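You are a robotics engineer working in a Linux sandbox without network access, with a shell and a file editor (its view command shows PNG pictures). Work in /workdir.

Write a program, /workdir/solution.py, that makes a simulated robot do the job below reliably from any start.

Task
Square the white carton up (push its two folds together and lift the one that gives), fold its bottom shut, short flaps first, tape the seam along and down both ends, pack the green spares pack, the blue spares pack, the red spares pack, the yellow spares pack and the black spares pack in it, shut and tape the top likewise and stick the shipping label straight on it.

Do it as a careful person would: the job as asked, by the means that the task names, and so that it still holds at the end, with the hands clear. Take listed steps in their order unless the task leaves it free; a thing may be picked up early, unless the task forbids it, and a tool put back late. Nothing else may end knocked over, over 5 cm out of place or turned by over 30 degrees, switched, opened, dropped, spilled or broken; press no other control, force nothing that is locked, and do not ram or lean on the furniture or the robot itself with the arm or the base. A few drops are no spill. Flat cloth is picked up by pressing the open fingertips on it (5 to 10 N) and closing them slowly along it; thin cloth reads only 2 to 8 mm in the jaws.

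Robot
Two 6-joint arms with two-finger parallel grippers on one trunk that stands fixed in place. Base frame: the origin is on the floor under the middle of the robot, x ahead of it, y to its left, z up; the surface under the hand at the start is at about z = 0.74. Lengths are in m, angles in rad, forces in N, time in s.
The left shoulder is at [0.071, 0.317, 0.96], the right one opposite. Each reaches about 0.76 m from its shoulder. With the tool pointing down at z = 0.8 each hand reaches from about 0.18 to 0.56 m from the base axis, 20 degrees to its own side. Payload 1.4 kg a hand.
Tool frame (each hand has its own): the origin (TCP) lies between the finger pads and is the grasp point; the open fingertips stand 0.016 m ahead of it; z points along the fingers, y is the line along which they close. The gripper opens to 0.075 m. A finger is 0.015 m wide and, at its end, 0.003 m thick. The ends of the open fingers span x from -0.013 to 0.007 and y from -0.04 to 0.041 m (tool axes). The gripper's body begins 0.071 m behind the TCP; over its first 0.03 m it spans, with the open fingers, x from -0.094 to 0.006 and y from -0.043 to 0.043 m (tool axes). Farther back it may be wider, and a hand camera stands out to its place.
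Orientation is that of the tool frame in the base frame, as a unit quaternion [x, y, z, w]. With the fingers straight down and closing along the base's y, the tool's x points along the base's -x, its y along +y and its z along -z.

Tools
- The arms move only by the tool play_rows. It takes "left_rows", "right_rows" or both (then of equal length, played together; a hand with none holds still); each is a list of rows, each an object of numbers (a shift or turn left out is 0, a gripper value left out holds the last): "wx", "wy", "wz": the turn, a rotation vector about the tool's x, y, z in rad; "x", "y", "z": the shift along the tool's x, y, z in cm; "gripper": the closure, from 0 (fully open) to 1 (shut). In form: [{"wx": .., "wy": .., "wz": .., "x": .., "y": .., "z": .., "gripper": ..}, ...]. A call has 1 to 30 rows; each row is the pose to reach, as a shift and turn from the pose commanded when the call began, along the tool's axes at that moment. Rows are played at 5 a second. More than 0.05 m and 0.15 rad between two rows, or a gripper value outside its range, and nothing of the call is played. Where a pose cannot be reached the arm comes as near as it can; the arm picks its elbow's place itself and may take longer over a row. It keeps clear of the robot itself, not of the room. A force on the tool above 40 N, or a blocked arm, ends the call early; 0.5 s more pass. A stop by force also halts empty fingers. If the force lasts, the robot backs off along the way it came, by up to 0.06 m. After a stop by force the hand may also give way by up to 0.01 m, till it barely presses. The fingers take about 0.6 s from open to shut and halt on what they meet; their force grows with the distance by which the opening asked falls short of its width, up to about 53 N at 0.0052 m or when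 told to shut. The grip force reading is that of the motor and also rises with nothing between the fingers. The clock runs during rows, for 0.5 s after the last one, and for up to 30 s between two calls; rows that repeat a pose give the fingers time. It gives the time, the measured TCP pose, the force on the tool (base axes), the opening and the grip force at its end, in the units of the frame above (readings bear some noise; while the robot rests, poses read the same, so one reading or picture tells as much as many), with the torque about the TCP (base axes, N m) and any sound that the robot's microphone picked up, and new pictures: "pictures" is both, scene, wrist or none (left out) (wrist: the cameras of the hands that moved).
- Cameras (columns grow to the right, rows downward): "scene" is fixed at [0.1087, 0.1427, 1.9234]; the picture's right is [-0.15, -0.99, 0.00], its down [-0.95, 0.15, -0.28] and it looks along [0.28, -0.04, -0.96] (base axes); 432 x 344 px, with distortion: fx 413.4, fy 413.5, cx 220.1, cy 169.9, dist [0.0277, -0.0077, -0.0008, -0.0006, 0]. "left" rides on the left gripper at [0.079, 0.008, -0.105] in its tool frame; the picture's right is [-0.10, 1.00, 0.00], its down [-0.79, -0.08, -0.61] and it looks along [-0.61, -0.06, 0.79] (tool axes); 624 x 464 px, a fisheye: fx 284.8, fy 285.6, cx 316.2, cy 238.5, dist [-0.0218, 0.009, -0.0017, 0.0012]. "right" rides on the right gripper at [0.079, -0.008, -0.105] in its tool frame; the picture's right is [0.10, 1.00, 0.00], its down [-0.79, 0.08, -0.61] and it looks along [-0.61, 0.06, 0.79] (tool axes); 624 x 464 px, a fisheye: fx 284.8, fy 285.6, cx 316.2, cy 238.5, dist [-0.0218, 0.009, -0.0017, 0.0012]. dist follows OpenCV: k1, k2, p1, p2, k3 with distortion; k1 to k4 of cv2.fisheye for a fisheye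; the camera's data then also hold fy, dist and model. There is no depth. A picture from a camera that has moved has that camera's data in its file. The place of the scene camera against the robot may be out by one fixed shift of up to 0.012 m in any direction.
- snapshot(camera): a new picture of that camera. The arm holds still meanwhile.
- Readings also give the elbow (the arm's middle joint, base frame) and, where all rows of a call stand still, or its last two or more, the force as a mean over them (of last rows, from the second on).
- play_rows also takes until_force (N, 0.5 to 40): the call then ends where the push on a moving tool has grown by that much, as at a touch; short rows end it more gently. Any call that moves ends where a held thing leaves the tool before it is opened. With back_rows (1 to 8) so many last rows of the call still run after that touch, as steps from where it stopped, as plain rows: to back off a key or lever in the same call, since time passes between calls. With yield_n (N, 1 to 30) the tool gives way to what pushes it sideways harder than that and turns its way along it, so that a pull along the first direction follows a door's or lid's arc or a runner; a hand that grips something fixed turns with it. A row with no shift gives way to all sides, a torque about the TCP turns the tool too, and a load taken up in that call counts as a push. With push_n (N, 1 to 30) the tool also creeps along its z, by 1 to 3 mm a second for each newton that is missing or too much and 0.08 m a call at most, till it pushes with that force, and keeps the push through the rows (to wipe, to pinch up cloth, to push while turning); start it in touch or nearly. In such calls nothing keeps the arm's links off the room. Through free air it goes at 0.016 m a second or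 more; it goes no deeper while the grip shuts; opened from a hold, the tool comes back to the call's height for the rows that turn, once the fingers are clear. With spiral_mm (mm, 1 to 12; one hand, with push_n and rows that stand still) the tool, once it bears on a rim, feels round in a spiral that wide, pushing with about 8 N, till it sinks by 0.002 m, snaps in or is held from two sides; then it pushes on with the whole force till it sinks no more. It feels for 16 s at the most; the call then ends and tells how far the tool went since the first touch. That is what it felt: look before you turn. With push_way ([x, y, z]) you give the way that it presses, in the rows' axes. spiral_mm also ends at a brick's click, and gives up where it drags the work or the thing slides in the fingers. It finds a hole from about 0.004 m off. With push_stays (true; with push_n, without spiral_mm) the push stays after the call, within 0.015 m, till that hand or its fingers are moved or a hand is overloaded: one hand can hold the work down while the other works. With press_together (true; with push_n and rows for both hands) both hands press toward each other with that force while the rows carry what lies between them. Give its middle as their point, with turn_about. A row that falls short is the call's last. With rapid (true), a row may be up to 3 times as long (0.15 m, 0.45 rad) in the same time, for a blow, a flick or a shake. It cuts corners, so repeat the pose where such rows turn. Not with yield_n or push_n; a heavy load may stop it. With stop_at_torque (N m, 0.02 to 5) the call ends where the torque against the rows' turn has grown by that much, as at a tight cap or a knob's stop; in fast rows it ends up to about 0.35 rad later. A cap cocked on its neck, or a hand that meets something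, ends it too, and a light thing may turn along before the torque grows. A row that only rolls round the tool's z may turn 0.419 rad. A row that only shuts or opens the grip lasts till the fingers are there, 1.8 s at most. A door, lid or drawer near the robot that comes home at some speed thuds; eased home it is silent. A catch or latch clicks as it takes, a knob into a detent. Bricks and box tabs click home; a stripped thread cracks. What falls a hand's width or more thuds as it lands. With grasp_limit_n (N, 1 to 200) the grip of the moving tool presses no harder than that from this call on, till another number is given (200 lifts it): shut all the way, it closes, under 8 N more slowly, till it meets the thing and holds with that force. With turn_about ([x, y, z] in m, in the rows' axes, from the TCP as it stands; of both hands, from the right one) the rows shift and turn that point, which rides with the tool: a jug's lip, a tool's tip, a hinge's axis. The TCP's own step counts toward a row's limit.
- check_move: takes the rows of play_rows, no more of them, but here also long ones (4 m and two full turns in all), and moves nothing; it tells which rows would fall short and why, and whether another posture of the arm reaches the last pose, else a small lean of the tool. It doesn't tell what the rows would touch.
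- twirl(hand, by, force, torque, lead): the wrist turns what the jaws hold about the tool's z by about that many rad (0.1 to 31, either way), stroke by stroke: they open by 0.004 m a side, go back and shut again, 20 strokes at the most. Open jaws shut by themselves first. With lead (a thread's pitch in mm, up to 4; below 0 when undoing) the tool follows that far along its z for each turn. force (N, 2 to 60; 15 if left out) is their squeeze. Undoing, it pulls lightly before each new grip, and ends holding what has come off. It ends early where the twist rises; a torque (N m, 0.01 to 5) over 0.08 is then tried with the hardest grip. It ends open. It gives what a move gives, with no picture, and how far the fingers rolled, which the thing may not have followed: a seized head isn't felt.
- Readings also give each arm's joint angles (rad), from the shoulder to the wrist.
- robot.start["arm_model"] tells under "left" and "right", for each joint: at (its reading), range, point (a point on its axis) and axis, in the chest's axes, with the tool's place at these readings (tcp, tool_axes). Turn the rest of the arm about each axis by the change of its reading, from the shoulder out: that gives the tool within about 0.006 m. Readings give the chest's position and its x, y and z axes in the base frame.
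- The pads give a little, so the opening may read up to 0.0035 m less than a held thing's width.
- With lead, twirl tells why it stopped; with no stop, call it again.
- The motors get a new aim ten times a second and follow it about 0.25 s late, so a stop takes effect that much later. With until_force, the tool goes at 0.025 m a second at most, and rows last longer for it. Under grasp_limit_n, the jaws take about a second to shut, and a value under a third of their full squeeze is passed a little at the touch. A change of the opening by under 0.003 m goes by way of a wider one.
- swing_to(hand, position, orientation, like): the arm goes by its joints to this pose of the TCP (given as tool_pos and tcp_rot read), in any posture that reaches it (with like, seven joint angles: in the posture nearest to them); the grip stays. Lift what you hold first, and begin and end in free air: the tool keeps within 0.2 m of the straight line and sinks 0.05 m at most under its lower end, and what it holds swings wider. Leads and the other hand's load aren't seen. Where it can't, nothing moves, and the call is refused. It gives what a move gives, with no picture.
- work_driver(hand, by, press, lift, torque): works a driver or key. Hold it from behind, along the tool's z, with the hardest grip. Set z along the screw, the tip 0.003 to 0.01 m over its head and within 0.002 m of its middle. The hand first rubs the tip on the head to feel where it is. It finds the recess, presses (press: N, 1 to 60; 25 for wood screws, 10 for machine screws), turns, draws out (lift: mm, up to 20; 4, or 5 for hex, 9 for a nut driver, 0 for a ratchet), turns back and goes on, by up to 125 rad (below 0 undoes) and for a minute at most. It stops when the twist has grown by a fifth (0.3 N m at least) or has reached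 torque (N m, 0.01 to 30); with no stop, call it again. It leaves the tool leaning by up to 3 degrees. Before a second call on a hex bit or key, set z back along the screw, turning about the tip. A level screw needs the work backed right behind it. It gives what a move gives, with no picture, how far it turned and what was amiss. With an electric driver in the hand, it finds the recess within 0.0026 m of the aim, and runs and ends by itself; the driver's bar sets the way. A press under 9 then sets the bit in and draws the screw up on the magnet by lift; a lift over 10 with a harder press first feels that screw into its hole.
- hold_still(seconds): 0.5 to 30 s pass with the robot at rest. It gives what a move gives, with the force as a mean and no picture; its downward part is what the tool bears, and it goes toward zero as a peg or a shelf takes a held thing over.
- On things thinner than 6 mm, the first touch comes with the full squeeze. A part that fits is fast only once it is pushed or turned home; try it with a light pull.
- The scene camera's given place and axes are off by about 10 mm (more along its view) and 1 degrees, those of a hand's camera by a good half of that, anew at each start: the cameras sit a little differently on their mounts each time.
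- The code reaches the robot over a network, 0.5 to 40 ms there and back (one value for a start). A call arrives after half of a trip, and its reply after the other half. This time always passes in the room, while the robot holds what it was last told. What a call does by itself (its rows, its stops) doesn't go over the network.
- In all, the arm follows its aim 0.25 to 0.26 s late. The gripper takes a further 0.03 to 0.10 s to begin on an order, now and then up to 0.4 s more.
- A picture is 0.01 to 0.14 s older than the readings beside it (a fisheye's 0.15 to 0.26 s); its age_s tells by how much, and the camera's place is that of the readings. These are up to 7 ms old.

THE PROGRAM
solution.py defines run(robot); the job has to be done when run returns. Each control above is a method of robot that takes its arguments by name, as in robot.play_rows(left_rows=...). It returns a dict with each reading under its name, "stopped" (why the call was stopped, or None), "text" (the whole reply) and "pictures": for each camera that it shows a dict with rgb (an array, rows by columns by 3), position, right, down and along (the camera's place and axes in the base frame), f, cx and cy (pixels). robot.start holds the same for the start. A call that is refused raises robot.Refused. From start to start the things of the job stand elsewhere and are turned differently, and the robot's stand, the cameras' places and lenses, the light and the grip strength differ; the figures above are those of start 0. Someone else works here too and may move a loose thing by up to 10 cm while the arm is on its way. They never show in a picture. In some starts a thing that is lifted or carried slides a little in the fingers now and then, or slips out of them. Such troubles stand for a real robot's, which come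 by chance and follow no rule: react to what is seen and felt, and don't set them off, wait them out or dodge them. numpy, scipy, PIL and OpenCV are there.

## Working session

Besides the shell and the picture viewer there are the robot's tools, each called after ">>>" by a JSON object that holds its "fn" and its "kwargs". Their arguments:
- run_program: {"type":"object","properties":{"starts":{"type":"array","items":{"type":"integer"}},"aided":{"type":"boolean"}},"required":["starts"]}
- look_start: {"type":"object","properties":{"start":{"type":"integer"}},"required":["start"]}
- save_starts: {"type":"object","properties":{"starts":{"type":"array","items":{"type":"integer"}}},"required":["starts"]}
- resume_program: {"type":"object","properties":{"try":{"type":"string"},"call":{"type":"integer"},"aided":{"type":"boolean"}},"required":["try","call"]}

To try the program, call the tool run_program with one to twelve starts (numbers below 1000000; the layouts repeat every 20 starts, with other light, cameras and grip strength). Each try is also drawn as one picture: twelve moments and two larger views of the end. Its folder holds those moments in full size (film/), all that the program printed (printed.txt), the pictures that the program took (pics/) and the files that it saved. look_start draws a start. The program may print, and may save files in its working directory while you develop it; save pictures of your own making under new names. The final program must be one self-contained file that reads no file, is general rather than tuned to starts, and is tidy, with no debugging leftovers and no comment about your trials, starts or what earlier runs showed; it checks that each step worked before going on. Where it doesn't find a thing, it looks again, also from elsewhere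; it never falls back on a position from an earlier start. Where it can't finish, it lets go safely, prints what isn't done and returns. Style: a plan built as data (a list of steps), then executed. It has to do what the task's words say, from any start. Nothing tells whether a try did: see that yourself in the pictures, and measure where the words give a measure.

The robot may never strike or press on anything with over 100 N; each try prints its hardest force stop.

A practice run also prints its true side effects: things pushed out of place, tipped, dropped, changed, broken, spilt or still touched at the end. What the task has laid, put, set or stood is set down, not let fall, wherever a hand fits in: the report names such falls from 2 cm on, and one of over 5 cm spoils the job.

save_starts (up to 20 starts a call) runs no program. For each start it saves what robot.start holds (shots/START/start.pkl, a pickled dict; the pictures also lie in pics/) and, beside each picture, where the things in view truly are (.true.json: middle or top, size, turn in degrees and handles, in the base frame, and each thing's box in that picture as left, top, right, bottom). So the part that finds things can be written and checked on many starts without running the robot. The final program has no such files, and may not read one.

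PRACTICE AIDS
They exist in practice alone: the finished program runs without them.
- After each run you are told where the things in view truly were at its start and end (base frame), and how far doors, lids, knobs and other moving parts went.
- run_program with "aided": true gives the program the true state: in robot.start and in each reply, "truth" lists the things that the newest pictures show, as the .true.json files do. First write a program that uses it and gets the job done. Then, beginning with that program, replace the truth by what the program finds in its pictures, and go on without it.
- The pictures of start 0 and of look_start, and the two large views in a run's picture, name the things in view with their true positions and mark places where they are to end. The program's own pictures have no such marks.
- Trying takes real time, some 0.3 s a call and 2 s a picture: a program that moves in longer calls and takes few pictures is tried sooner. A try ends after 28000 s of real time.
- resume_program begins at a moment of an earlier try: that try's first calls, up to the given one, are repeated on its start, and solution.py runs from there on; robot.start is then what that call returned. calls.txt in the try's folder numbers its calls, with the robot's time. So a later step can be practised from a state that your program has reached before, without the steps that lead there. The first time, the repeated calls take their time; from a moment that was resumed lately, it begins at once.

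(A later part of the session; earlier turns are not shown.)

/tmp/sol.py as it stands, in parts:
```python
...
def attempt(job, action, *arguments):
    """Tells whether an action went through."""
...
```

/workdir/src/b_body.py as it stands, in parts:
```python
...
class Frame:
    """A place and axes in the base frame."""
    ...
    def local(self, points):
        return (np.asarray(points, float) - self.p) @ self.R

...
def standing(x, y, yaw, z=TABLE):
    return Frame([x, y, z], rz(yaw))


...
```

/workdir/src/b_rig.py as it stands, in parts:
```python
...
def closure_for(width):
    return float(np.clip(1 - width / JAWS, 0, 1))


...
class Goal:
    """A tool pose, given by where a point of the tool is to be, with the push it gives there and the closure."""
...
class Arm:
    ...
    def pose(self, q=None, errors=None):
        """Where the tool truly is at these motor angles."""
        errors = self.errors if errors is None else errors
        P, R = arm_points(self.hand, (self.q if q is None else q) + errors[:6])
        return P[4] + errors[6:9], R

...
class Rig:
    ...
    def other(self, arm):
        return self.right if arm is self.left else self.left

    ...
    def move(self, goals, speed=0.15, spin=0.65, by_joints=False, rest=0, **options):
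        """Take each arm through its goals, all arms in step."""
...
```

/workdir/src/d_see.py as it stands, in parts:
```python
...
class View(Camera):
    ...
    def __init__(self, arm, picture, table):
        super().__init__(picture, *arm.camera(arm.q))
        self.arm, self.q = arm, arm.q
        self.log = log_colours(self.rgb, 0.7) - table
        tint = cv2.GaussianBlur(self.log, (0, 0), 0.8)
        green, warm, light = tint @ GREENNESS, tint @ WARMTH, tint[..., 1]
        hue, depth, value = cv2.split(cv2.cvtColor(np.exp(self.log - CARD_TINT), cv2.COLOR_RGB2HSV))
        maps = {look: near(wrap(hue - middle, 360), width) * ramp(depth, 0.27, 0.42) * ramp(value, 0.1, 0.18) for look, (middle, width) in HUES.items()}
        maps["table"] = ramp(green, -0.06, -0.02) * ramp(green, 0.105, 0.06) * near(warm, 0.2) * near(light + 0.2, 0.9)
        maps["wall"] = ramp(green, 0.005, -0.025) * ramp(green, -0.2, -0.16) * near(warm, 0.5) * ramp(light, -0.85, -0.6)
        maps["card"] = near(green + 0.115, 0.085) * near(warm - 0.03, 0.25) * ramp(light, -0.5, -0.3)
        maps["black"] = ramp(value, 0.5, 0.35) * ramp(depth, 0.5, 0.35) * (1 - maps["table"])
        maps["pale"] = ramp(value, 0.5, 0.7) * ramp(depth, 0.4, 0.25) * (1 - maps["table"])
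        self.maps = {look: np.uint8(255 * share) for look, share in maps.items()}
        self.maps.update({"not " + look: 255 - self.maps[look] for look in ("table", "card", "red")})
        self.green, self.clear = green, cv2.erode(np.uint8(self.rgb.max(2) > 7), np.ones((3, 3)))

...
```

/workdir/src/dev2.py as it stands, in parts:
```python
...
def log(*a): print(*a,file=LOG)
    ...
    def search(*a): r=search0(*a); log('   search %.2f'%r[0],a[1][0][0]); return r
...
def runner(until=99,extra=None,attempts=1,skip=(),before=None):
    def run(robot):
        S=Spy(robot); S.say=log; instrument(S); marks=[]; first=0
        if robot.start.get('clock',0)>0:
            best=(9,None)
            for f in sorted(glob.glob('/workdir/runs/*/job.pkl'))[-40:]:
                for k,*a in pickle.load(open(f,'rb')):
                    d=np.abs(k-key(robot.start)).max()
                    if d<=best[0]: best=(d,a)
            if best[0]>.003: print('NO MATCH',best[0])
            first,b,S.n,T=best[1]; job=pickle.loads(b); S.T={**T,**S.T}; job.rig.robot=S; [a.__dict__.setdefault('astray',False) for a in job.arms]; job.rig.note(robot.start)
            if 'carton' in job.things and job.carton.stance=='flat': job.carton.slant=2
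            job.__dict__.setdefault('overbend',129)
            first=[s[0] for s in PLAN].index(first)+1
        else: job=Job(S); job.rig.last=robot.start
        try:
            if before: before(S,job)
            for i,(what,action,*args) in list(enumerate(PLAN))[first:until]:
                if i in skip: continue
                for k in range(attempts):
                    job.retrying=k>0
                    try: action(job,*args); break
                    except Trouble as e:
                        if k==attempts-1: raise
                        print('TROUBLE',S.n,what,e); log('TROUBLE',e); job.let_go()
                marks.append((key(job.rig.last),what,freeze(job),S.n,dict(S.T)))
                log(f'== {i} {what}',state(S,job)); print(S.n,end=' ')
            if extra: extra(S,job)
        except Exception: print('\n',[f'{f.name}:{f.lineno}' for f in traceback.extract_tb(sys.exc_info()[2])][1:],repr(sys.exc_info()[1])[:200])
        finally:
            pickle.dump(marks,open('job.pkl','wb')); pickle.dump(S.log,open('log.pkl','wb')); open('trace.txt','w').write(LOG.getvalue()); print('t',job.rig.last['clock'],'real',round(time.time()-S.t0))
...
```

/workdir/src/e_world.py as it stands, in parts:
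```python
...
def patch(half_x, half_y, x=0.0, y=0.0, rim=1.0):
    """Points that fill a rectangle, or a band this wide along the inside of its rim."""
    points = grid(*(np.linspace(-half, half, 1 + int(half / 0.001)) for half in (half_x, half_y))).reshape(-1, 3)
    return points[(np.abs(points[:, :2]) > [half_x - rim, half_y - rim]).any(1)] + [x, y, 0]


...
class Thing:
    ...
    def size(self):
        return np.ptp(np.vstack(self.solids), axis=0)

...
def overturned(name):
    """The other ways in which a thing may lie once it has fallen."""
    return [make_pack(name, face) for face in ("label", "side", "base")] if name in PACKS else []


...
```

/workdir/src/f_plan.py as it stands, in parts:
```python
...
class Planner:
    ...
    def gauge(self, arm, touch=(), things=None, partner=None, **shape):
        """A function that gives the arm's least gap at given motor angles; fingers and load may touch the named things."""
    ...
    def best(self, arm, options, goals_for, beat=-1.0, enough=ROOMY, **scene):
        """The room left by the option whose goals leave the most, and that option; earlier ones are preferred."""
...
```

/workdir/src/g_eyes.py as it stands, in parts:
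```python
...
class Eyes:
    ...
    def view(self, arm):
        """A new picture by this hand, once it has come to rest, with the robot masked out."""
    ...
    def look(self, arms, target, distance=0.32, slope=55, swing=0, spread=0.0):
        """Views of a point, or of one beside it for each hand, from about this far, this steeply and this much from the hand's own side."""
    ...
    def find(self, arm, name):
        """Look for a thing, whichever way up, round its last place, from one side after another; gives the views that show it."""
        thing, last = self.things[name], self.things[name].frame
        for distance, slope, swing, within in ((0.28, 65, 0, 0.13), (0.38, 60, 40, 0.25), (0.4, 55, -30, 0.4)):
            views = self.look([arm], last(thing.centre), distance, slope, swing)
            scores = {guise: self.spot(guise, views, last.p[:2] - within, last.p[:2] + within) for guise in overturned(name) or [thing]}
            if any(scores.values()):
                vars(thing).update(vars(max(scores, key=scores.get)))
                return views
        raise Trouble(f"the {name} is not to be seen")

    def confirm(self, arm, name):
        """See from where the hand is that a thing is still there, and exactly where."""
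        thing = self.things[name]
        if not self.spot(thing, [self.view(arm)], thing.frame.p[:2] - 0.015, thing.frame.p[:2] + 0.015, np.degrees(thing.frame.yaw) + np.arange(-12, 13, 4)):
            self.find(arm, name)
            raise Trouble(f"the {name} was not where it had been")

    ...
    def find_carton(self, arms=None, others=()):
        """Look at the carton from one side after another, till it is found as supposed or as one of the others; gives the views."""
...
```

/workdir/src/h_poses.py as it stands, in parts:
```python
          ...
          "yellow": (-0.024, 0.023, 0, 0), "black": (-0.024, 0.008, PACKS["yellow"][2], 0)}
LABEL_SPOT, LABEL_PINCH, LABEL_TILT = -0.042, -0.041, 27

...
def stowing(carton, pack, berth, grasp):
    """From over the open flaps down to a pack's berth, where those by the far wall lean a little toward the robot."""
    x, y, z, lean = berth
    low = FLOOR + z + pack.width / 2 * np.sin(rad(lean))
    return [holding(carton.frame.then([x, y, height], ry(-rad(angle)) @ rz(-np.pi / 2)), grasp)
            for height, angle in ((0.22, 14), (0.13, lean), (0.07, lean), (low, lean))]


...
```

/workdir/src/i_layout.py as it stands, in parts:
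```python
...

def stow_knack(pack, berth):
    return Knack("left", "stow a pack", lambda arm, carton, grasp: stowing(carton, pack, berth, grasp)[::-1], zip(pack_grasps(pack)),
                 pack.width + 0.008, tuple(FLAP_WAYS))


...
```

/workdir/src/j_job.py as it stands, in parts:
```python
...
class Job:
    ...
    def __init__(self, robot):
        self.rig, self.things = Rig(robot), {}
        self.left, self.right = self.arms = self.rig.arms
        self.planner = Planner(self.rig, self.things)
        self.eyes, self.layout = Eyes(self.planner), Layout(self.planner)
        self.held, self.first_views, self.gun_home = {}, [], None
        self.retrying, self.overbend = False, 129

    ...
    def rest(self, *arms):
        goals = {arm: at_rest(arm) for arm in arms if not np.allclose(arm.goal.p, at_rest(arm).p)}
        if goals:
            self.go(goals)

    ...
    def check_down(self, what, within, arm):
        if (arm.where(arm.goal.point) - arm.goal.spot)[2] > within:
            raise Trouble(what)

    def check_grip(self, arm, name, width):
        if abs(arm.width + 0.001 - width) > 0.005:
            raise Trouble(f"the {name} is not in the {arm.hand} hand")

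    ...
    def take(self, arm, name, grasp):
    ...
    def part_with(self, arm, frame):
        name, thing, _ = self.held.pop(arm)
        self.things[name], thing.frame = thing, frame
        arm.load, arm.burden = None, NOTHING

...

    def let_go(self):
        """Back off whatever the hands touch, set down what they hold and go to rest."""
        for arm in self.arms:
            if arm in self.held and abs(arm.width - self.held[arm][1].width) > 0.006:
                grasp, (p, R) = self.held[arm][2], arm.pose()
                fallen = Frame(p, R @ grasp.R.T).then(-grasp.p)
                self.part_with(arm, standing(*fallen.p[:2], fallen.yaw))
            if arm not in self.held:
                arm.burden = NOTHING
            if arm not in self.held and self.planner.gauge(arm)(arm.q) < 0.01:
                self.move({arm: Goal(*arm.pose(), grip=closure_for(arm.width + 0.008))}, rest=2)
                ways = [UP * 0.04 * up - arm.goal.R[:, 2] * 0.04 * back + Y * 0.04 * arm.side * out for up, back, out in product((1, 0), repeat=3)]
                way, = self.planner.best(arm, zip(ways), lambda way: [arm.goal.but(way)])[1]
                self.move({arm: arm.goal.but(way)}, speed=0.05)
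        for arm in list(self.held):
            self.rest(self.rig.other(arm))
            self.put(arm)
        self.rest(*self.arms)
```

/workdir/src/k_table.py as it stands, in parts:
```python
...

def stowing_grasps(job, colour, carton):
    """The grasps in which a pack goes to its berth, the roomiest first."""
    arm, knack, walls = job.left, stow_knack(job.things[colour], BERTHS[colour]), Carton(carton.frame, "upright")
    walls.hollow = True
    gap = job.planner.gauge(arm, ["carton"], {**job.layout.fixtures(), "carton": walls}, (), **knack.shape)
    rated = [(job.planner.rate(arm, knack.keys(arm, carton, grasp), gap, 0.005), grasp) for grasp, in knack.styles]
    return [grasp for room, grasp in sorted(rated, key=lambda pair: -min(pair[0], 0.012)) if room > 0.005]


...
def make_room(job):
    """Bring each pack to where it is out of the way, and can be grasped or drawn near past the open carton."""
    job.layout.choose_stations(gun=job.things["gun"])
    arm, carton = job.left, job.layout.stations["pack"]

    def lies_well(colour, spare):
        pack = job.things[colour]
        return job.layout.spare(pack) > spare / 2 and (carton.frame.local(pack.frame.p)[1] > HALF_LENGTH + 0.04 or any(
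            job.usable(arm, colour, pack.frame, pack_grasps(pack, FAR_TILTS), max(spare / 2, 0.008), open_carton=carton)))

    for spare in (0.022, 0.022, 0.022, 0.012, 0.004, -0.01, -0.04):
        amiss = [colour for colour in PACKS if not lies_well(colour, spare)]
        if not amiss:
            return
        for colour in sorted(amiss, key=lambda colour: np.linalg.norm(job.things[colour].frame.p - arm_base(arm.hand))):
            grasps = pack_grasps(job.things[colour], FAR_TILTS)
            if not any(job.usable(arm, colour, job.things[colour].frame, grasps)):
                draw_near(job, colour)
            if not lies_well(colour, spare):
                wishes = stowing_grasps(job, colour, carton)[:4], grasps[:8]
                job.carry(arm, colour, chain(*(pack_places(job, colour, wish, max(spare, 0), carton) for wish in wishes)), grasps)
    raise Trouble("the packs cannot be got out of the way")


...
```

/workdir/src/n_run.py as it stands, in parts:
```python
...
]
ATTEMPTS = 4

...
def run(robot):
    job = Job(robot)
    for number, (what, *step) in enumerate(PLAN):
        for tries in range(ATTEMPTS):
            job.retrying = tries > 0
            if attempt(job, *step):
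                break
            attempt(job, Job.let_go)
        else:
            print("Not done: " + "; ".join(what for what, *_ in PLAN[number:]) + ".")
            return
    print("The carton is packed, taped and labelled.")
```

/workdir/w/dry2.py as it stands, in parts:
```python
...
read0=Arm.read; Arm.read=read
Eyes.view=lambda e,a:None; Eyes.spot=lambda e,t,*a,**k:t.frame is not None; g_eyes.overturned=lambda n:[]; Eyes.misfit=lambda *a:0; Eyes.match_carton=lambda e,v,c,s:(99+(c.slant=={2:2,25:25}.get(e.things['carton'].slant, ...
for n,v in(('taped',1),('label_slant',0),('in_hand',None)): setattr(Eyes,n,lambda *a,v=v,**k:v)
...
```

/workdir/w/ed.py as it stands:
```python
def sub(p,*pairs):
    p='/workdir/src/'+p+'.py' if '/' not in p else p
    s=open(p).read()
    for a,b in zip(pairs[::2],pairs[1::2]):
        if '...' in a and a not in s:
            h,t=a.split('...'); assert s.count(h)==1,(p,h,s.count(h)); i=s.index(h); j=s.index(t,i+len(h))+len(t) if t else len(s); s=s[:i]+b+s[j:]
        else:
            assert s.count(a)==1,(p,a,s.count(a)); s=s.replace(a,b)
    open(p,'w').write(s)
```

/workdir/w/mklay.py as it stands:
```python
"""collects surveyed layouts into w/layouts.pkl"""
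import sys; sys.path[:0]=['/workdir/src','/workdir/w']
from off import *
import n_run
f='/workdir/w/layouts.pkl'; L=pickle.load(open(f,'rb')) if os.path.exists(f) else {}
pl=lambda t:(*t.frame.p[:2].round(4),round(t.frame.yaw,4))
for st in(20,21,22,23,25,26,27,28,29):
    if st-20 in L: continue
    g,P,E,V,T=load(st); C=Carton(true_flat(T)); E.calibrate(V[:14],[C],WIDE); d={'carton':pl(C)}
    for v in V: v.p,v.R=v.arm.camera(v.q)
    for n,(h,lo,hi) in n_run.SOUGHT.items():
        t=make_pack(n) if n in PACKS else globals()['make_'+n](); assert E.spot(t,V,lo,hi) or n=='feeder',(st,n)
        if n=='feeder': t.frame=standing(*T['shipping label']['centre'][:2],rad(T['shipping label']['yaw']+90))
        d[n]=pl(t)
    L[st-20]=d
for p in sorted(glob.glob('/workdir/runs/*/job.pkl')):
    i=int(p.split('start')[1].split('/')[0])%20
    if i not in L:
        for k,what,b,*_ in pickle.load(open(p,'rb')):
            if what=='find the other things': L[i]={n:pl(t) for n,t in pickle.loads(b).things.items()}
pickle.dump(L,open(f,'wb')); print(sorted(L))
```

```bash
cd /workdir; cat > w/e.py <<'E'
from ed import sub
sub('g_eyes','            if any(scores.values()):','            if max(scores.values()) > 9:',
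'    def confirm(self, arm, name):','''    def find_inside(self, arm, colour, levels):
        """A pack as it lies in the open carton, on one of these levels, placed in the carton's axes; None if it is not there."""
        carton = self.things["carton"].frame
        for swing in (None, 0, 60):
            views = [self.view(arm)] if swing is None else self.look([arm], carton.p, 0.38, 80, swing)
            found = []
            for pack, level in product(overturned(colour), levels):
                pattern = [*pack.pattern[:2], ("not " + colour, pack.size[2], patch(*pack.size[:2] / 2 + 0.012, rim=0.006))]
                found.append((*search(views, [(look, height + level, points) for look, height, points in pattern],
                                      carton.p[:2] - [0.07, 0.11], carton.p[:2] + [0.07, 0.11], rad(range(0, 180, 10))), pack, level))
            match, frame, pack, level = max(found, key=lambda each: each[0])
            if match > 0.55:
                pack.frame = Frame(carton.local(frame.p) + UP * level, carton.R.T @ frame.R)
                return pack

    def confirm(self, arm, name):''')
sub('d_see','for look in ("table", "card", "red")})','for look in maps})')
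sub('h_poses','LABEL_SPOT,  LABEL' if 0 else 'LABEL_SPOT, LABEL_PINCH, LABEL_TILT =','''SPARE_BERTHS = [(x, y, 0, lean) for x, lean in ((0.035, 12), (-0.024, 0), (0.015, 6), (-0.005, 0)) for y in np.arange(-0.06, 0.061, 0.015)]
LABEL_SPOT, LABEL_PINCH, LABEL_TILT =''')
sub('j_job','self.held, self.first_views, self.gun_home = {}, [], None','self.held, self.fallen, self.stowed = {}, {}, []\n        self.first_views, self.gun_home = [], None',
'''                grasp, (p, R) = self.held[arm][2], arm.pose()
''','''                (name, _, grasp), (p, R) = self.held[arm], arm.pose()
''','''standing(*fallen.p[:2], fallen.yaw))
''','''standing(*fallen.p[:2], fallen.yaw))
                self.fallen[name] = arm
''',
'            if arm not in self.held and self.planner.gauge...speed=0.05)\n','''        touching = [arm for arm in self.arms if arm not in self.held and self.planner.gauge(arm)(arm.q) < 0.01]
        if touching:
            self.move({arm: Goal(*arm.pose(), grip=closure_for(arm.width + 0.008)) for arm in touching}, rest=2)
            self.move({arm: self.way_out(arm) for arm in touching}, speed=0.05)
''','    def let_go(self):','''    def way_out(self, arm):
        ways = [UP * 0.04 * up - arm.goal.R[:, 2] * 0.04 * back + Y * 0.04 * arm.side * out for up, back, out in product((1, 0), repeat=3)]
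        return arm.goal.but(*self.planner.best(arm, zip(ways), lambda way: [arm.goal.but(way)])[1])

    def let_go(self):''')
sub('k_table','def stowing_grasps(job, colour, carton):','def stowing_grasps(job, pack, berth, carton):','a pack goes to its berth','a pack goes to a berth',
'stow_knack(job.things[colour], BERTHS[colour])','stow_knack(pack, berth)','stowing_grasps(job, colour, carton)[:4]','stowing_grasps(job, job.things[colour], BERTHS[colour], carton)[:4]',
'def bring_to_hand(job, colour):...job.carton)\n','''def bring_to_hand(job, colour, grasps):
    """Gives one of these grasps in which a pack can be taken, once it or the packs round it have been moved as needed."""
    arm, pack = job.left, job.things[colour]
''',
'def stow(job, colour):...    job.move({arm: above}, speed=0.1)\n','''def free_berths(job, colour):
    """Berths for a pack, each on top of whatever lies there: those that bear it and keep it low first, and of these its own."""
    length, width, height = job.things[colour].size
    rated = []
    for x, y, _, lean in (BERTHS[colour], *SPARE_BERTHS):
        sole = patch(width / 2, length / 2, x, y)
        ground = np.zeros(len(sole))
        for pack in job.stowed:
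            ground = np.maximum(ground, (np.abs(pack.frame.local(sole)) < pack.size / 2)[:, :2].all(1) * (pack.frame(pack.size)[2] - FLOOR))
        level = ground.max()
        rated.append((np.mean(ground > level - 0.005) < 0.55, max(level + height, 0.056), (x, y, level, lean)))
    return [berth for *_, berth in sorted(rated, key=lambda each: each[:2])]


def is_stowed(job, colour):
    """Look for a pack in the open carton, and note how it lies there."""
    pack = job.eyes.find_inside(job.left, colour, {FLOOR} | {round(other.frame(other.size)[2], 3) for other in job.stowed})
    if pack:
        job.stowed.append(pack)
        del job.things[colour]
    return bool(pack)


def stow(job, colour):
    """Set a pack down in the open carton."""
    if colour not in job.things:
        return
    arm, pack = job.left, job.things[colour]
    job.rest(job.right)
    for berth in free_berths(job, colour):
        grasps = stowing_grasps(job, pack, berth, job.carton)
        if grasps:
            break
    grasp = bring_to_hand(job, colour, grasps)
    job.take(arm, colour, grasp)
    job.eyes.find_carton([job.right])
    job.rest(job.right)
    above, *down = stowing(job.carton, pack, berth, grasp)
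    job.go({arm: above}, speed=0.16)
    job.move({arm: down}, speed=0.07)
    job.check_grip(arm, colour, pack.width)
    job.check_down(f"the {colour} pack does not go down to its berth", 0.012, arm)
    job.part_with(arm, Frame(np.add(berth[:3], UP * FLOOR), rz(np.pi / 2)))
    job.stowed.append(job.things.pop(colour))
    job.move({arm: arm.goal.but(grip=closure_for(pack.width + 0.008))}, rest=3)
    job.move({arm: above}, speed=0.1)
    job.eyes.view(arm)


def recover(job):
    """Let go safely, and find whatever has slipped from a hand."""
    job.let_go()
    for name, arm in list(job.fallen.items()):
        if not (name in PACKS and job.carton.stance == "upright" and is_stowed(job, name)):
            job.eyes.find(arm, name)
        del job.fallen[name]
''')
sub('n_run','ATTEMPTS = 4','ATTEMPTS = 6','attempt(job, Job.let_go)','attempt(job, recover)')
sub('dev2',"print('TROUBLE',S.n,what,e); log('TROUBLE',e); job.let_go()","print('TROUBLE',S.n,i,e); log('TROUBLE',e); attempt(job,recover)",
"job.__dict__.setdefault('overbend',129)","job.__dict__.setdefault('fallen',{}); job.__dict__.setdefault('stowed',[])")
sub('/workdir/w/dry2.py',"Eyes.spot=lambda e,t,*a,**k:t.frame is not None","Eyes.spot=lambda *a,**k:20")
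E
python w/e.py; python w/mklay.py; time python w/dry2.py | cut -c1-420 | sed 's/fold_long_flap:[0-9]* r box [-0-9.]*;* *//g'
```

```text
[0, 1, 2, 3, 4, 5, 6, 7, 8, 9, 10, 11, 12, 13, 14, 15, 16, 17, 18]
0:s(44,4,0) t(42,0,0) b(47,-2,10) p(44,8,0) t(49,-10,0) l(42,0,0) G(34,-27,-80) spare 0.025 DONE sim 867 calls 332 cpu 32
   lay_label:21 r hit 0.002
1:s(42,0,0) t(42,0,0) b(45,-2,10) p(44,8,0) t(47,-10,0) l(42,0,0) G(26,-39,-100) spare 0.037 DONE sim 813 calls 318 cpu 21
   clamp:89 l m 0.024; slide:138 l m 0.024
2: [2 18s sim 13]s(42,8,0) t(40,4,0) b(47,-2,10) p(44,8,0) t(47,-6,4) l(48,8,0) G(50,-39,60) spare 0.002 DONE sim 855 calls 328 cpu 43
   fold_long_flap:202 l m 0.033; fold_long_flap:203 l m 0.039; clamp:87 r hit 0.003; clamp:89 l m 0.022; clamp:89 r hit 0.003; slide:138 r box 0.0; slide:138 r hit 0.006
3:s(44,4,0) t(42,0,0) b(47,-2,10) p(44,8,0) t(47,-6,4) l(48,8,0) G(26,-22,-100) spare 0.055 DONE sim 854 calls 325 cpu 28
   fold_long_flap:202 l m 0.033; fold_long_flap:203 l m 0.039; clamp:89 l m 0.022; slide:138 r box 0.0
4:s(42,0,0) t(42,0,0) b(47,-2,10) p(44,8,0) t(49,-10,0) l(42,0,0) G(32,-33,-100) spare 0.038 DONE sim 837 calls 321 cpu 25
   
5:s(42,0,0) t(42,0,0) b(47,-2,10) p(44,8,0) t(47,-8,0) l(36,0,0) G(53,-28,-80) spare 0.019 DONE sim 821 calls 318 cpu 29
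   
6:s(44,4,0) t(42,0,0) b(47,-2,10) p(44,8,0) t(47,-8,0) l(42,4,0) G(32,-22,-90) spare 0.027 DONE sim 824 calls 321 cpu 30
   stow:195 l m 0.038; stow:202 l m 0.038; slide:138 r box 0.003
7:s(44,4,0) t(42,0,0) b(47,-2,10) p(44,8,0) t(49,-10,0) l(42,0,0) G(35,-30,-80) spare 0.028 DONE sim 884 calls 335 cpu 31
   stow:195 l m 0.016; lay_label:21 r hit -0.002; lay_label:22 r hit 0.0
8:s(44,4,0) t(42,0,0) b(47,-2,10) p(44,8,0) t(49,-10,0) l(42,0,0) G(34,-24,-80) spare 0.023 DONE sim 913 calls 346 cpu 33
   back_up:17 l box -0.004; back_up:21 l box -0.004; stow:195 l m 0.035; lay_label:21 r hit -0.001
9:s(44,4,0) t(40,4,0) b(47,-2,10) p(40,8,0) t(45,-8,0) l(42,8,0) G(29,-19,-90) spare 0.026 DONE sim 827 calls 319 cpu 33
   clamp:89 r hit 0.004; clamp:87 r m -0.003; clamp:89 r m -0.011; tip_over:119 r m 0.033; tape_seam:277 r hit 0.007; roll:257 r hit 0.0; clamp:87 r hit 0.006; slide:138 r m 0.012; slide:138 r box 0.0; unclamp:94 r m 0.012; lay_label:21 r hit 0.001; lay_label:22 r hit 0.006
10:s(42,0,0) t(42,0,0) b(47,-2,10) p(44,8,0) t(49,-10,0) l(42,0,0) G(25,-30,-80) spare 0.043 DONE sim 977 calls 382 cpu 31
   unclamp:94 l hit 0.005; lay_label:21 r hit -0.003
11:s(42,0,0) t(42,0,0) b(47,-2,10) p(44,8,0) t(49,-10,0) l(42,0,0) G(37,-39,-100) spare 0.040 DONE sim 850 calls 333 cpu 25
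   
12:s(42,0,0) t(42,0,0) b(47,-2,10) p(44,8,0) t(49,-10,0) l(42,0,0) G(37,-40,-100) spare 0.040 DONE sim 886 calls 352 cpu 26
   tape_seam:283 l m 0.009
13:s(40,0,0) t(42,0,0) b(45,-6,4) p(44,8,0) t(45,-8,0) l(42,0,0) G(26,-37,-100) spare 0.051 DONE sim 816 calls 323 cpu 21
   
14:s(42,0,0) t(42,0,0) b(47,-2,10) p(44,8,0) t(49,-10,0) l(48,4,0) G(38,-39,-90) spare 0.036 DONE sim 919 calls 352 cpu 28
   slide:138 r box 0.0; lay_label:23 r hit 0.003
15:s(44,4,0) t(42,0,0) b(47,-2,10) p(44,8,0) t(49,-10,0) l(45,8,0) G(26,-21,-70) spare 0.026 DONE sim 822 calls 310 cpu 34
   take:65 r hit 0.007; slide:138 r box 0.0; put:77 r hit 0.007
16:s(44,4,0) t(42,0,0) b(47,-2,10) p(44,8,0) t(49,-10,0) l(42,0,0) G(34,-24,-80) spare 0.023 DONE sim 940 calls 362 cpu 32
   
17:s(42,0,0) t(42,0,0) b(47,-2,10) p(44,8,0) t(49,-10,0) l(42,0,0) G(34,-34,-90) spare 0.037 DONE sim 825 calls 321 cpu 23
   stow:195 l m 0.029; take:58 l m 0.009
18:s(42,0,0) t(42,0,0) b(47,-2,10) p(44,8,0) t(49,-10,0) l(42,0,0) G(26,-33,-100) spare 0.065 DONE sim 826 calls 320 cpu 23
   
real	4m45.442s
user	9m2.904s
sys	0m2.288s
```

>>> {"fn": "run_program", "kwargs": {"starts": [48,49,50,51,52,53,54,55,56,59], "aided": true}}

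```text
start 48: the program ran to its end; ended at 1162 s after 581 calls; force stops 0; side effects: none; picture: runs/092_start48/film.png
truly, at the start (base frame, m): spares pack middle [0.627, 0.457, 0.76], turned -72.0 degrees; white carton inside top [0.455, 0.19, 0.828], turned -90.0 degrees; spares pack middle [0.443, 0.406, 0.756], turned -91.0 degrees; spares pack middle [0.563, 0.341, 0.753], turned -177.0 degrees; spares pack middle [0.49, 0.57, 0.755], turned 68.0 degrees; spares pack middle [0.674, 0.292, 0.752], turned -99.0 degrees; shipping label middle [0.605, -0.355, 0.815], turned -90.0 degrees; white carton back bottom flap middle [0.406, 0.02, 0.752], turned to 0.0 degrees (shut 90.0, open 0.0); white carton back wall middle [0.5, 0.02, 0.752], turned to 178.0 degrees (shut 90.0, open 0.0); white carton front bottom flap middle [0.406, 0.19, 0.742], turned to 0.0 degrees (shut 90.0, open 0.0); white carton left bottom flap middle [0.41, 0.225, 0.749], turned to 0.0 degrees (shut 90.0, open 0.0); white carton left wall middle [0.5, 0.225, 0.749], turned to 2.0 degrees (shut 90.0, open 0.0); white carton back top flap middle [0.594, 0.02, 0.752], turned to 0.0 degrees (shut 90.0, open 0.0); red tape gun middle [0.513, -0.206, 0.769], turned 2.0 degrees; white carton front top flap middle [0.594, 0.19, 0.742], turned to 0.0 degrees (shut 90.0, open 0.0); white carton left top flap middle [0.59, 0.225, 0.749], turned to 0.0 degrees (shut 90.0, open 0.0)
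truly, at the end (base frame, m): white carton middle [0.512, 0.003, 0.792], turned -90.0 degrees; shipping label middle [0.384, 0.001, 0.845], turned -1.0 degrees; white carton left wall middle [0.426, 0.125, 0.792], turned to 89.1 degrees (shut 90.0, open 0.0); white carton right wall middle [0.424, -0.119, 0.792], turned to 89.1 degrees (shut 90.0, open 0.0); white carton left top flap middle [0.426, 0.081, 0.839], turned to 89.9 degrees (shut 90.0, open 0.0); white carton right top flap middle [0.424, -0.076, 0.839], turned to 89.9 degrees (shut 90.0, open 0.0); red tape gun middle [0.515, -0.21, 0.769], turned 2.0 degrees; white carton back top flap middle [0.381, 0.002, 0.843], turned to 90.2 degrees (shut 90.0, open 0.0); white carton back wall middle [0.338, 0.002, 0.792], turned to 90.9 degrees (shut 90.0, open 0.0); white carton front top flap middle [0.469, 0.004, 0.843], turned to 90.1 degrees (shut 90.0, open 0.0); label feeder middle [0.631, -0.355, 0.777], turned -90.0 degrees
truly, parts that move: white carton back bottom flap turns from 90 (shut) to 0 (open) degrees: 0 at the start, 0 to 90.3 on the way, 90 at the end; white carton back wall turns from 90 (shut) to 0 (open) degrees: 178 at the start, 46.6 to 178 on the way, 90.9 at the end; white carton front bottom flap turns from 90 (shut) to 0 (open) degrees: 0 at the start, 0 to 90.3 on the way, 90 at the end; white carton left bottom flap turns from 90 (shut) to 0 (open) degrees: 0 at the start, -0.4 to 133.8 on the way, 89.7 at the end; white carton left wall turns from 90 (shut) to 0 (open) degrees: 2 at the start, 2 to 103.6 on the way, 89.1 at the end; white carton back top flap turns from 90 (shut) to 0 (open) degrees: 0 at the start, -0.5 to 90.3 on the way, 90.2 at the end; white carton front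 top flap turns from 90 (shut) to 0 (open) degrees: 0 at the start, -4.9 to 90.3 on the way, 90.1 at the end; white carton left top flap turns from 90 (shut) to 0 (open) degrees: 0 at the start, -0.5 to 126.2 on the way, 89.9 at the end
55 77 88 117 164 175 188 201 229 264 275 286 325 343 363 401 429 442 455 483 518 529 557 566 580 581 t 1161.8 real 1049

start 49: the program ran to its end; ended at 1091 s after 550 calls; force stops 1, the hardest at 40 N; side effects: none; picture: runs/092_start49/film.png
truly, at the start (base frame, m): spares pack middle [0.358, 0.436, 0.76], turned 116.0 degrees; white carton inside top [0.294, 0.23, 0.828], turned -93.0 degrees; spares pack middle [0.623, 0.438, 0.756], turned 4.0 degrees; spares pack middle [0.527, 0.545, 0.753], turned 138.0 degrees; spares pack middle [0.331, 0.624, 0.755], turned 76.0 degrees; spares pack middle [0.528, 0.251, 0.752], turned 32.0 degrees; shipping label middle [0.465, -0.347, 0.815], turned -70.0 degrees; white carton back bottom flap middle [0.236, 0.063, 0.752], turned to 0.0 degrees (shut 90.0, open 0.0); white carton back wall middle [0.33, 0.059, 0.752], turned to 178.0 degrees (shut 90.0, open 0.0); white carton left bottom flap middle [0.25, 0.268, 0.749], turned to 0.0 degrees (shut 90.0, open 0.0); white carton left wall middle [0.34, 0.263, 0.749], turned to 2.0 degrees (shut 90.0, open 0.0); white carton front bottom flap middle [0.245, 0.233, 0.742], turned to 0.0 degrees (shut 90.0, open 0.0); white carton back top flap middle [0.424, 0.054, 0.752], turned to 0.0 degrees (shut 90.0, open 0.0); white carton left top flap middle [0.43, 0.259, 0.749], turned to 0.0 degrees (shut 90.0, open 0.0); white carton front top flap middle [0.432, 0.224, 0.742], turned to 0.0 degrees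 (shut 90.0, open 0.0); red tape gun middle [0.413, -0.156, 0.769], turned 2.0 degrees
truly, at the end (base frame, m): white carton middle [0.51, 0.084, 0.792], turned -91.0 degrees; shipping label middle [0.377, 0.079, 0.845], turned 0.0 degrees; white carton left top flap middle [0.424, 0.162, 0.839], turned to 89.9 degrees (shut 90.0, open 0.0); white carton left wall middle [0.424, 0.205, 0.792], turned to 89.2 degrees (shut 90.0, open 0.0); white carton back top flap middle [0.379, 0.083, 0.843], turned to 90.2 degrees (shut 90.0, open 0.0); label feeder middle [0.49, -0.338, 0.777], turned -70.0 degrees; white carton back wall middle [0.336, 0.084, 0.792], turned to 90.8 degrees (shut 90.0, open 0.0); red tape gun middle [0.41, -0.156, 0.769], turned 3.0 degrees; white carton front top flap middle [0.467, 0.084, 0.843], turned to 90.1 degrees (shut 90.0, open 0.0); white carton right wall middle [0.422, -0.038, 0.792], turned to 89.2 degrees (shut 90.0, open 0.0); white carton right top flap middle [0.422, 0.005, 0.839], turned to 89.9 degrees (shut 90.0, open 0.0)
truly, parts that move: white carton back bottom flap turns from 90 (shut) to 0 (open) degrees: 0 at the start, 0 to 90.3 on the way, 90 at the end; white carton back wall turns from 90 (shut) to 0 (open) degrees: 178 at the start, 45.5 to 178 on the way, 90.8 at the end; white carton left bottom flap turns from 90 (shut) to 0 (open) degrees: 0 at the start, 0 to 134.6 on the way, 89.7 at the end; white carton left wall turns from 90 (shut) to 0 (open) degrees: 2 at the start, 2 to 104.1 on the way, 89.2 at the end; white carton front bottom flap turns from 90 (shut) to 0 (open) degrees: 0 at the start, 0 to 90.3 on the way, 90 at the end; white carton back top flap turns from 90 (shut) to 0 (open) degrees: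 0 at the start, -1.5 to 90.3 on the way, 90.2 at the end; white carton left top flap turns from 90 (shut) to 0 (open) degrees: 0 at the start, -0.3 to 126.2 on the way, 89.9 at the end; white carton front top flap turns from 90 (shut) to 0 (open) degrees: 0 at the start, -5.7 to 90.3 on the way, 90.1 at the end
55 76 87 109 154 165 180 193 221 256 TROUBLE 257 10 the move was stopped: stopped in row 11 (right hand): the force on the tool passed its limit at 40 N (the readings are from after the stop); the commanded pose is now the measured one
278 289 309 327 358 377 397 410 424 452 487 498 526 535 549 550 t 1091.4 real 1024

start 50: the program ran to its end; ended at 658 s after 325 calls; force stops 0; side effects: ship gun is still touched; picture: runs/092_start50/film.png
truly, at the start (base frame, m): spares pack middle [0.359, 0.288, 0.76], turned -14.0 degrees; white carton inside top [0.334, 0.088, 0.828], turned -105.0 degrees; spares pack middle [0.606, 0.267, 0.756], turned -89.0 degrees; spares pack middle [0.566, 0.017, 0.753], turned -98.0 degrees; spares pack middle [0.275, 0.375, 0.755], turned 42.0 degrees; spares pack middle [0.641, 0.06, 0.752], turned 118.0 degrees; shipping label middle [0.45, -0.461, 0.815], turned -114.0 degrees; white carton back bottom flap middle [0.242, -0.064, 0.752], turned to 0.0 degrees (shut 90.0, open 0.0); white carton back wall middle [0.333, -0.088, 0.752], turned to 178.0 degrees (shut 90.0, open 0.0); white carton left bottom flap middle [0.299, 0.133, 0.749], turned to 0.0 degrees (shut 90.0, open 0.0); white carton back top flap middle [0.423, -0.113, 0.752], turned to 0.0 degrees (shut 90.0, open 0.0); white carton left wall middle [0.386, 0.11, 0.749], turned to 2.0 degrees (shut 90.0, open 0.0); white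 carton front bottom flap middle [0.287, 0.1, 0.742], turned to 0.0 degrees (shut 90.0, open 0.0); white carton front top flap middle [0.468, 0.051, 0.742], turned to 0.0 degrees (shut 90.0, open 0.0); white carton left top flap middle [0.473, 0.086, 0.749], turned to 0.0 degrees (shut 90.0, open 0.0); red tape gun middle [0.414, -0.306, 0.769], turned 2.0 degrees
truly, at the end (base frame, m): white carton middle [0.385, -0.019, 0.876], turned -81.0 degrees; spares pack middle [0.354, 0.454, 0.76], turned -90.0 degrees; white carton inside top [0.471, -0.005, 0.921], turned -81.0 degrees; spares pack middle [0.606, 0.267, 0.756], turned -89.0 degrees; spares pack middle [0.536, 0.264, 0.753], turned -82.0 degrees; spares pack middle [0.275, 0.375, 0.755], turned 42.0 degrees; spares pack middle [0.422, 0.281, 0.752], turned 132.0 degrees; shipping label middle [0.45, -0.461, 0.815], turned -114.0 degrees; red tape gun middle [0.434, 0.201, 0.974], turned -76.0 degrees; white carton left wall middle [0.452, 0.112, 0.876], turned to 87.8 degrees (shut 90.0, open 0.0); white carton left bottom flap middle [0.457, 0.069, 0.923], turned to 90.0 degrees (shut 90.0, open 0.0); white carton left top flap middle [0.452, 0.112, 0.787], turned to 0.0 degrees (shut 90.0, open 0.0); white carton front bottom flap middle [0.428, -0.012, 0.927], turned to 90.2 degrees (shut 90.0, open 0.0); white carton back bottom flap middle [0.515, -0.005, 0.927], turned to 90.2 degrees (shut 90.0, open 0.0); white carton back wall middle [0.558, 0.002, 0.876], turned to 92.2 degrees (shut 90.0, open 0.0); white carton front top flap middle [0.386, -0.019, 0.783], turned to 0.7 degrees (shut 90.0, open 0.0)
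truly, parts that move: white carton back bottom flap turns from 90 (shut) to 0 (open) degrees: 0 at the start, -0.6 to 90.3 on the way, 90.2 at the end; white carton back wall turns from 90 (shut) to 0 (open) degrees: 178 at the start, 45 to 178 on the way, 92.2 at the end; white carton left bottom flap turns from 90 (shut) to 0 (open) degrees: 0 at the start, -0.9 to 132.2 on the way, 90 at the end; white carton back top flap turns from 90 (shut) to 0 (open) degrees: 0 at the start, 0 to 0 on the way, 0 at the end; white carton left wall turns from 90 (shut) to 0 (open) degrees: 2 at the start, 2 to 105.3 on the way, 87.8 at the end; white carton front bottom flap turns from 90 (shut) to 0 (open) degrees: 0 at the start, -0.5 to 90.3 on the way, 90.2 at the end; white carton front top flap turns from 90 (shut) to 0 (open) degrees: 0 at the start, 0 to 1.6 on the way, 0.7 at the end; white carton left top flap turns from 90 (shut) to 0 (open) degrees: 0 at the start, 0 to 0 on the way, 0 at the end
55 76 87 186 233 244 258 271 299 TROUBLE 319 9 the move was stopped: the arm would meet the other arm
Trouble: the move was stopped: stopped in row 22 (right hand): the arm was blocked (hand on the other arm); the commanded pose is now the measured one.
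TROUBLE 321 9 the right hand finds no clear way to [ 0.394 -0.284  1.084]
Trouble: the move was stopped: the arm would meet the other arm.

 ['tape_seam:265', 'locate:102', 'find_carton:146', 'look:41', 'go:146', 'route:128'] Trouble('the right hand finds no clear way to [ 0.394 -0.284  1.084]')
t 658.5 real 547

start 51: the program ran to its end; ended at 226 s after 129 calls; force stops 0; side effects: none; picture: runs/092_start51/film.png
truly, at the start (base frame, m): white carton middle [0.387, 0.027, 0.742], turned -76.0 degrees; spares pack middle [0.529, 0.239, 0.76], turned -45.0 degrees; white carton inside top [0.343, 0.016, 0.828], turned -76.0 degrees; spares pack middle [0.365, 0.226, 0.756], turned -71.0 degrees; spares pack middle [0.519, 0.378, 0.753], turned 66.0 degrees; spares pack middle [0.413, 0.315, 0.755], turned 174.0 degrees; spares pack middle [0.635, 0.281, 0.752], turned 71.0 degrees; shipping label middle [0.52, -0.524, 0.815], turned -98.0 degrees; white carton back bottom flap middle [0.338, -0.161, 0.752], turned to 0.0 degrees (shut 90.0, open 0.0); white carton front bottom flap middle [0.296, 0.004, 0.742], turned to 0.0 degrees (shut 90.0, open 0.0); white carton left bottom flap middle [0.291, 0.039, 0.749], turned to 0.0 degrees (shut 90.0, open 0.0); white carton back wall middle [0.429, -0.138, 0.752], turned to 178.0 degrees (shut 90.0, open 0.0); white carton left wall middle [0.378, 0.061, 0.749], turned to 2.0 degrees (shut 90.0, open 0.0); white carton back top flap middle [0.52, -0.114, 0.752], turned to 0.0 degrees (shut 90.0, open 0.0); white carton front top flap middle [0.478, 0.05, 0.742], turned to 0.0 degrees (shut 90.0, open 0.0); white carton left top flap middle [0.465, 0.083, 0.749], turned to 0.0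 degrees (shut 90.0, open 0.0)
truly, at the end (base frame, m): white carton middle [0.387, 0.027, 0.742], turned -76.0 degrees; spares pack middle [0.529, 0.239, 0.76], turned -45.0 degrees; white carton inside top [0.343, 0.016, 0.828], turned -76.0 degrees; spares pack middle [0.304, 0.3, 0.756], turned -89.0 degrees; spares pack middle [0.506, 0.459, 0.753], turned 65.0 degrees; spares pack middle [0.354, 0.396, 0.755], turned 120.0 degrees; spares pack middle [0.635, 0.281, 0.752], turned 71.0 degrees; shipping label middle [0.52, -0.524, 0.815], turned -98.0 degrees; red tape gun middle [0.368, -0.469, 0.769], turned -101.0 degrees; white carton back bottom flap middle [0.338, -0.161, 0.752], turned to 0.0 degrees (shut 90.0, open 0.0); white carton back wall middle [0.429, -0.138, 0.752], turned to 178.0 degrees (shut 90.0, open 0.0); white carton left top flap middle [0.465, 0.083, 0.749], turned to 0.0 degrees (shut 90.0, open 0.0); white carton left wall middle [0.378, 0.061, 0.749], turned to 2.0 degrees (shut 90.0, open 0.0); white carton front top flap middle [0.478, 0.05, 0.742], turned to 0.0 degrees (shut 90.0, open 0.0); label feeder middle [0.545, -0.528, 0.777], turned -98.0 degrees; white carton back top flap middle [0.52, -0.114, 0.752], turned to 0.0 degrees (shut 90.0, open 0.0)
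truly, parts that move: white carton back bottom flap turns from 90 (shut) to 0 (open) degrees: 0 at the start, 0 to 0 on the way, 0 at the end; white carton front bottom flap turns from 90 (shut) to 0 (open) degrees: 0 at the start, 0 to 0 on the way, 0 at the end; white carton left bottom flap turns from 90 (shut) to 0 (open) degrees: 0 at the start, 0 to 0 on the way, 0 at the end; white carton back wall turns from 90 (shut) to 0 (open) degrees: 178 at the start, 178 to 178 on the way, 178 at the end; white carton left wall turns from 90 (shut) to 0 (open) degrees: 2 at the start, 2 to 2 on the way, 2 at the end; white carton back top flap turns from 90 (shut) to 0 (open) degrees: 0 at the start, 0 to 0 on the way, 0 at the end; white carton front top flap turns from 90 (shut) to 0 (open) degrees: 0 at the start, 0 to 0 on the way, 0 at the end; white carton left top flap turns from 90 (shut) to 0 (open) degrees: 0 at the start, 0 to 0 on the way, 0 at the end
55 77 88 TROUBLE 97 3 the move was stopped: stopped in row 4 (left hand): the held thing left the tool; the commanded pose is now the measured one
TROUBLE 120 3 the red is not in the left hand

 ['make_room:135', 'carry:89', 'take:59', 'confirm:117'] Trouble('the red was not where it had been')
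t 225.8 real 239

start 52: the program ran to its end; ended at 1027 s after 546 calls; force stops 0; side effects: ship carton back top is still touched; ship carton front top is still touched; picture: runs/092_start52/film.png
truly, at the start (base frame, m): spares pack middle [0.336, 0.244, 0.76], turned -137.0 degrees; white carton inside top [0.4, 0.045, 0.828], turned -104.0 degrees; spares pack middle [0.618, 0.227, 0.756], turned -146.0 degrees; spares pack middle [0.673, 0.117, 0.753], turned -49.0 degrees; spares pack middle [0.508, 0.221, 0.755], turned -60.0 degrees; spares pack middle [0.475, 0.342, 0.752], turned -31.0 degrees; shipping label middle [0.563, -0.516, 0.815], turned -123.0 degrees; white carton back bottom flap middle [0.311, -0.108, 0.752], turned to 0.0 degrees (shut 90.0, open 0.0); white carton back wall middle [0.402, -0.13, 0.752], turned to 178.0 degrees (shut 90.0, open 0.0); white carton left bottom flap middle [0.364, 0.09, 0.749], turned to 0.0 degrees (shut 90.0, open 0.0); white carton front bottom flap middle [0.352, 0.057, 0.742], turned to 0.0 degrees (shut 90.0, open 0.0); white carton left wall middle [0.452, 0.069, 0.749], turned to 2.0 degrees (shut 90.0, open 0.0); white carton back top flap middle [0.493, -0.153, 0.752], turned to 0.0 degrees (shut 90.0, open 0.0); white carton left top flap middle [0.539, 0.047, 0.749], turned to 0.0 degrees (shut 90.0, open 0.0); white carton front top flap middle [0.534, 0.012, 0.742], turned to 0.0 degrees (shut 90.0, open 0.0); red tape gun middle [0.463, -0.356, 0.769], turned 2.0 degrees
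truly, at the end (base frame, m): white carton middle [0.571, -0.091, 0.792], turned -92.0 degrees; spares pack middle [0.523, -0.146, 0.763], turned 86.0 degrees; shipping label middle [0.563, -0.516, 0.815], turned -123.0 degrees; white carton left top flap middle [0.489, -0.012, 0.839], turned to 90.0 degrees (shut 90.0, open 0.0); white carton left wall middle [0.489, 0.031, 0.792], turned to 87.8 degrees (shut 90.0, open 0.0); white carton front top flap middle [0.528, -0.089, 0.843], turned to 89.7 degrees (shut 90.0, open 0.0); white carton back top flap middle [0.441, -0.092, 0.843], turned to 90.3 degrees (shut 90.0, open 0.0); white carton back wall middle [0.398, -0.09, 0.792], turned to 92.2 degrees (shut 90.0, open 0.0); white carton right top flap middle [0.48, -0.169, 0.839], turned to 90.0 degrees (shut 90.0, open 0.0); white carton right wall middle [0.48, -0.212, 0.792], turned to 87.8 degrees (shut 90.0, open 0.0); red tape gun middle [0.364, -0.508, 0.769], turned -102.0 degrees; carton leaflet middle [0.832, -0.065, 0.873], turned -88.0 degrees; label feeder middle [0.585, -0.53, 0.777], turned -123.0 degrees
truly, parts that move: white carton back bottom flap turns from 90 (shut) to 0 (open) degrees: 0 at the start, -0.3 to 90.3 on the way, 90 at the end; white carton back wall turns from 90 (shut) to 0 (open) degrees: 178 at the start, 45 to 178 on the way, 92.2 at the end; white carton left bottom flap turns from 90 (shut) to 0 (open) degrees: 0 at the start, -0.8 to 132 on the way, 89.7 at the end; white carton front bottom flap turns from 90 (shut) to 0 (open) degrees: 0 at the start, -0.6 to 90.3 on the way, 90 at the end; white carton left wall turns from 90 (shut) to 0 (open) degrees: 2 at the start, 2 to 105.9 on the way, 87.8 at the end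; white carton back top flap turns from 90 (shut) to 0 (open) degrees: 0 at the start, -0.4 to 90.3 on the way, 90.3 at the end; white carton left top flap turns from 90 (shut) to 0 (open) degrees: 0 at the start, -0.7 to 115 on the way, 90 at the end; white carton front top flap turns from 90 (shut) to 0 (open) degrees: 0 at the start, -2.5 to 90.3 on the way, 89.7 at the end
55 74 85 TROUBLE 101 3 the black is not in the left hand
TROUBLE 110 3 the black was not where it had been
179 225 236 250 263 292 327 338 349 370 388 408 428 448 462 475 503 TROUBLE 506 20 the carton has crept out of the tape gun's reach
TROUBLE 526 20 the carton has crept out of the tape gun's reach

 ['tape_seam:274'] Trouble("the carton has crept out of the tape gun's reach")
t 1027.3 real 881

start 53: the program ran to its end; ended at 489 s after 267 calls; force stops 0; side effects: ship gun is still touched; picture: runs/092_start53/film.png
truly, at the start (base frame, m): white carton middle [0.348, 0.044, 0.742], turned -70.0 degrees; spares pack middle [0.398, 0.254, 0.76], turned 84.0 degrees; white carton inside top [0.306, 0.029, 0.828], turned -70.0 degrees; spares pack middle [0.274, 0.279, 0.756], turned -115.0 degrees; spares pack middle [0.511, 0.389, 0.753], turned 78.0 degrees; spares pack middle [0.374, 0.421, 0.755], turned 114.0 degrees; spares pack middle [0.534, 0.289, 0.752], turned 71.0 degrees; shipping label middle [0.424, -0.53, 0.815], turned -91.0 degrees; white carton back bottom flap middle [0.317, -0.148, 0.752], turned to 0.0 degrees (shut 90.0, open 0.0); white carton front bottom flap middle [0.259, 0.012, 0.742], turned to 0.0 degrees (shut 90.0, open 0.0); white carton left bottom flap middle [0.251, 0.047, 0.749], turned to 0.0 degrees (shut 90.0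, open 0.0); white carton back wall middle [0.405, -0.116, 0.752], turned to 178.0 degrees (shut 90.0, open 0.0); white carton left wall middle [0.336, 0.077, 0.749], turned to 2.0 degrees (shut 90.0, open 0.0); white carton back top flap middle [0.494, -0.084, 0.752], turned to 0.0 degrees (shut 90.0, open 0.0); white carton front top flap middle [0.436, 0.076, 0.742], turned to 0.0 degrees (shut 90.0, open 0.0); white carton left top flap middle [0.42, 0.108, 0.749], turned to 0.0 degrees (shut 90.0, open 0.0)
truly, at the end (base frame, m): white carton middle [0.367, -0.08, 0.876], turned -89.0 degrees; spares pack middle [0.275, 0.396, 0.76], turned 0.0 degrees; white carton inside top [0.453, -0.079, 0.921], turned -89.0 degrees; spares pack middle [0.274, 0.279, 0.756], turned -115.0 degrees; spares pack middle [0.527, 0.399, 0.753], turned 30.0 degrees; spares pack middle [0.374, 0.421, 0.755], turned 114.0 degrees; spares pack middle [0.534, 0.289, 0.752], turned 71.0 degrees; shipping label middle [0.424, -0.53, 0.815], turned -91.0 degrees; red tape gun middle [0.447, 0.15, 0.985], turned -93.0 degrees; white carton left wall middle [0.452, 0.04, 0.876], turned to 87.8 degrees (shut 90.0, open 0.0); white carton left bottom flap middle [0.451, -0.003, 0.923], turned to 90.0 degrees (shut 90.0, open 0.0); white carton left top flap middle [0.452, 0.039, 0.787], turned to 0.7 degrees (shut 90.0, open 0.0); white carton front bottom flap middle [0.41, -0.079, 0.927], turned to 90.2 degrees (shut 90.0, open 0.0); white carton back bottom flap middle [0.497, -0.085, 0.927], turned to 90.0 degrees (shut 90.0, open 0.0); white carton back wall middle [0.54, -0.084, 0.876], turned to 92.2 degrees (shut 90.0, open 0.0); white carton front top flap middle [0.366, -0.08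, 0.783], turned to -0.9 degrees (shut 90.0, open 0.0)
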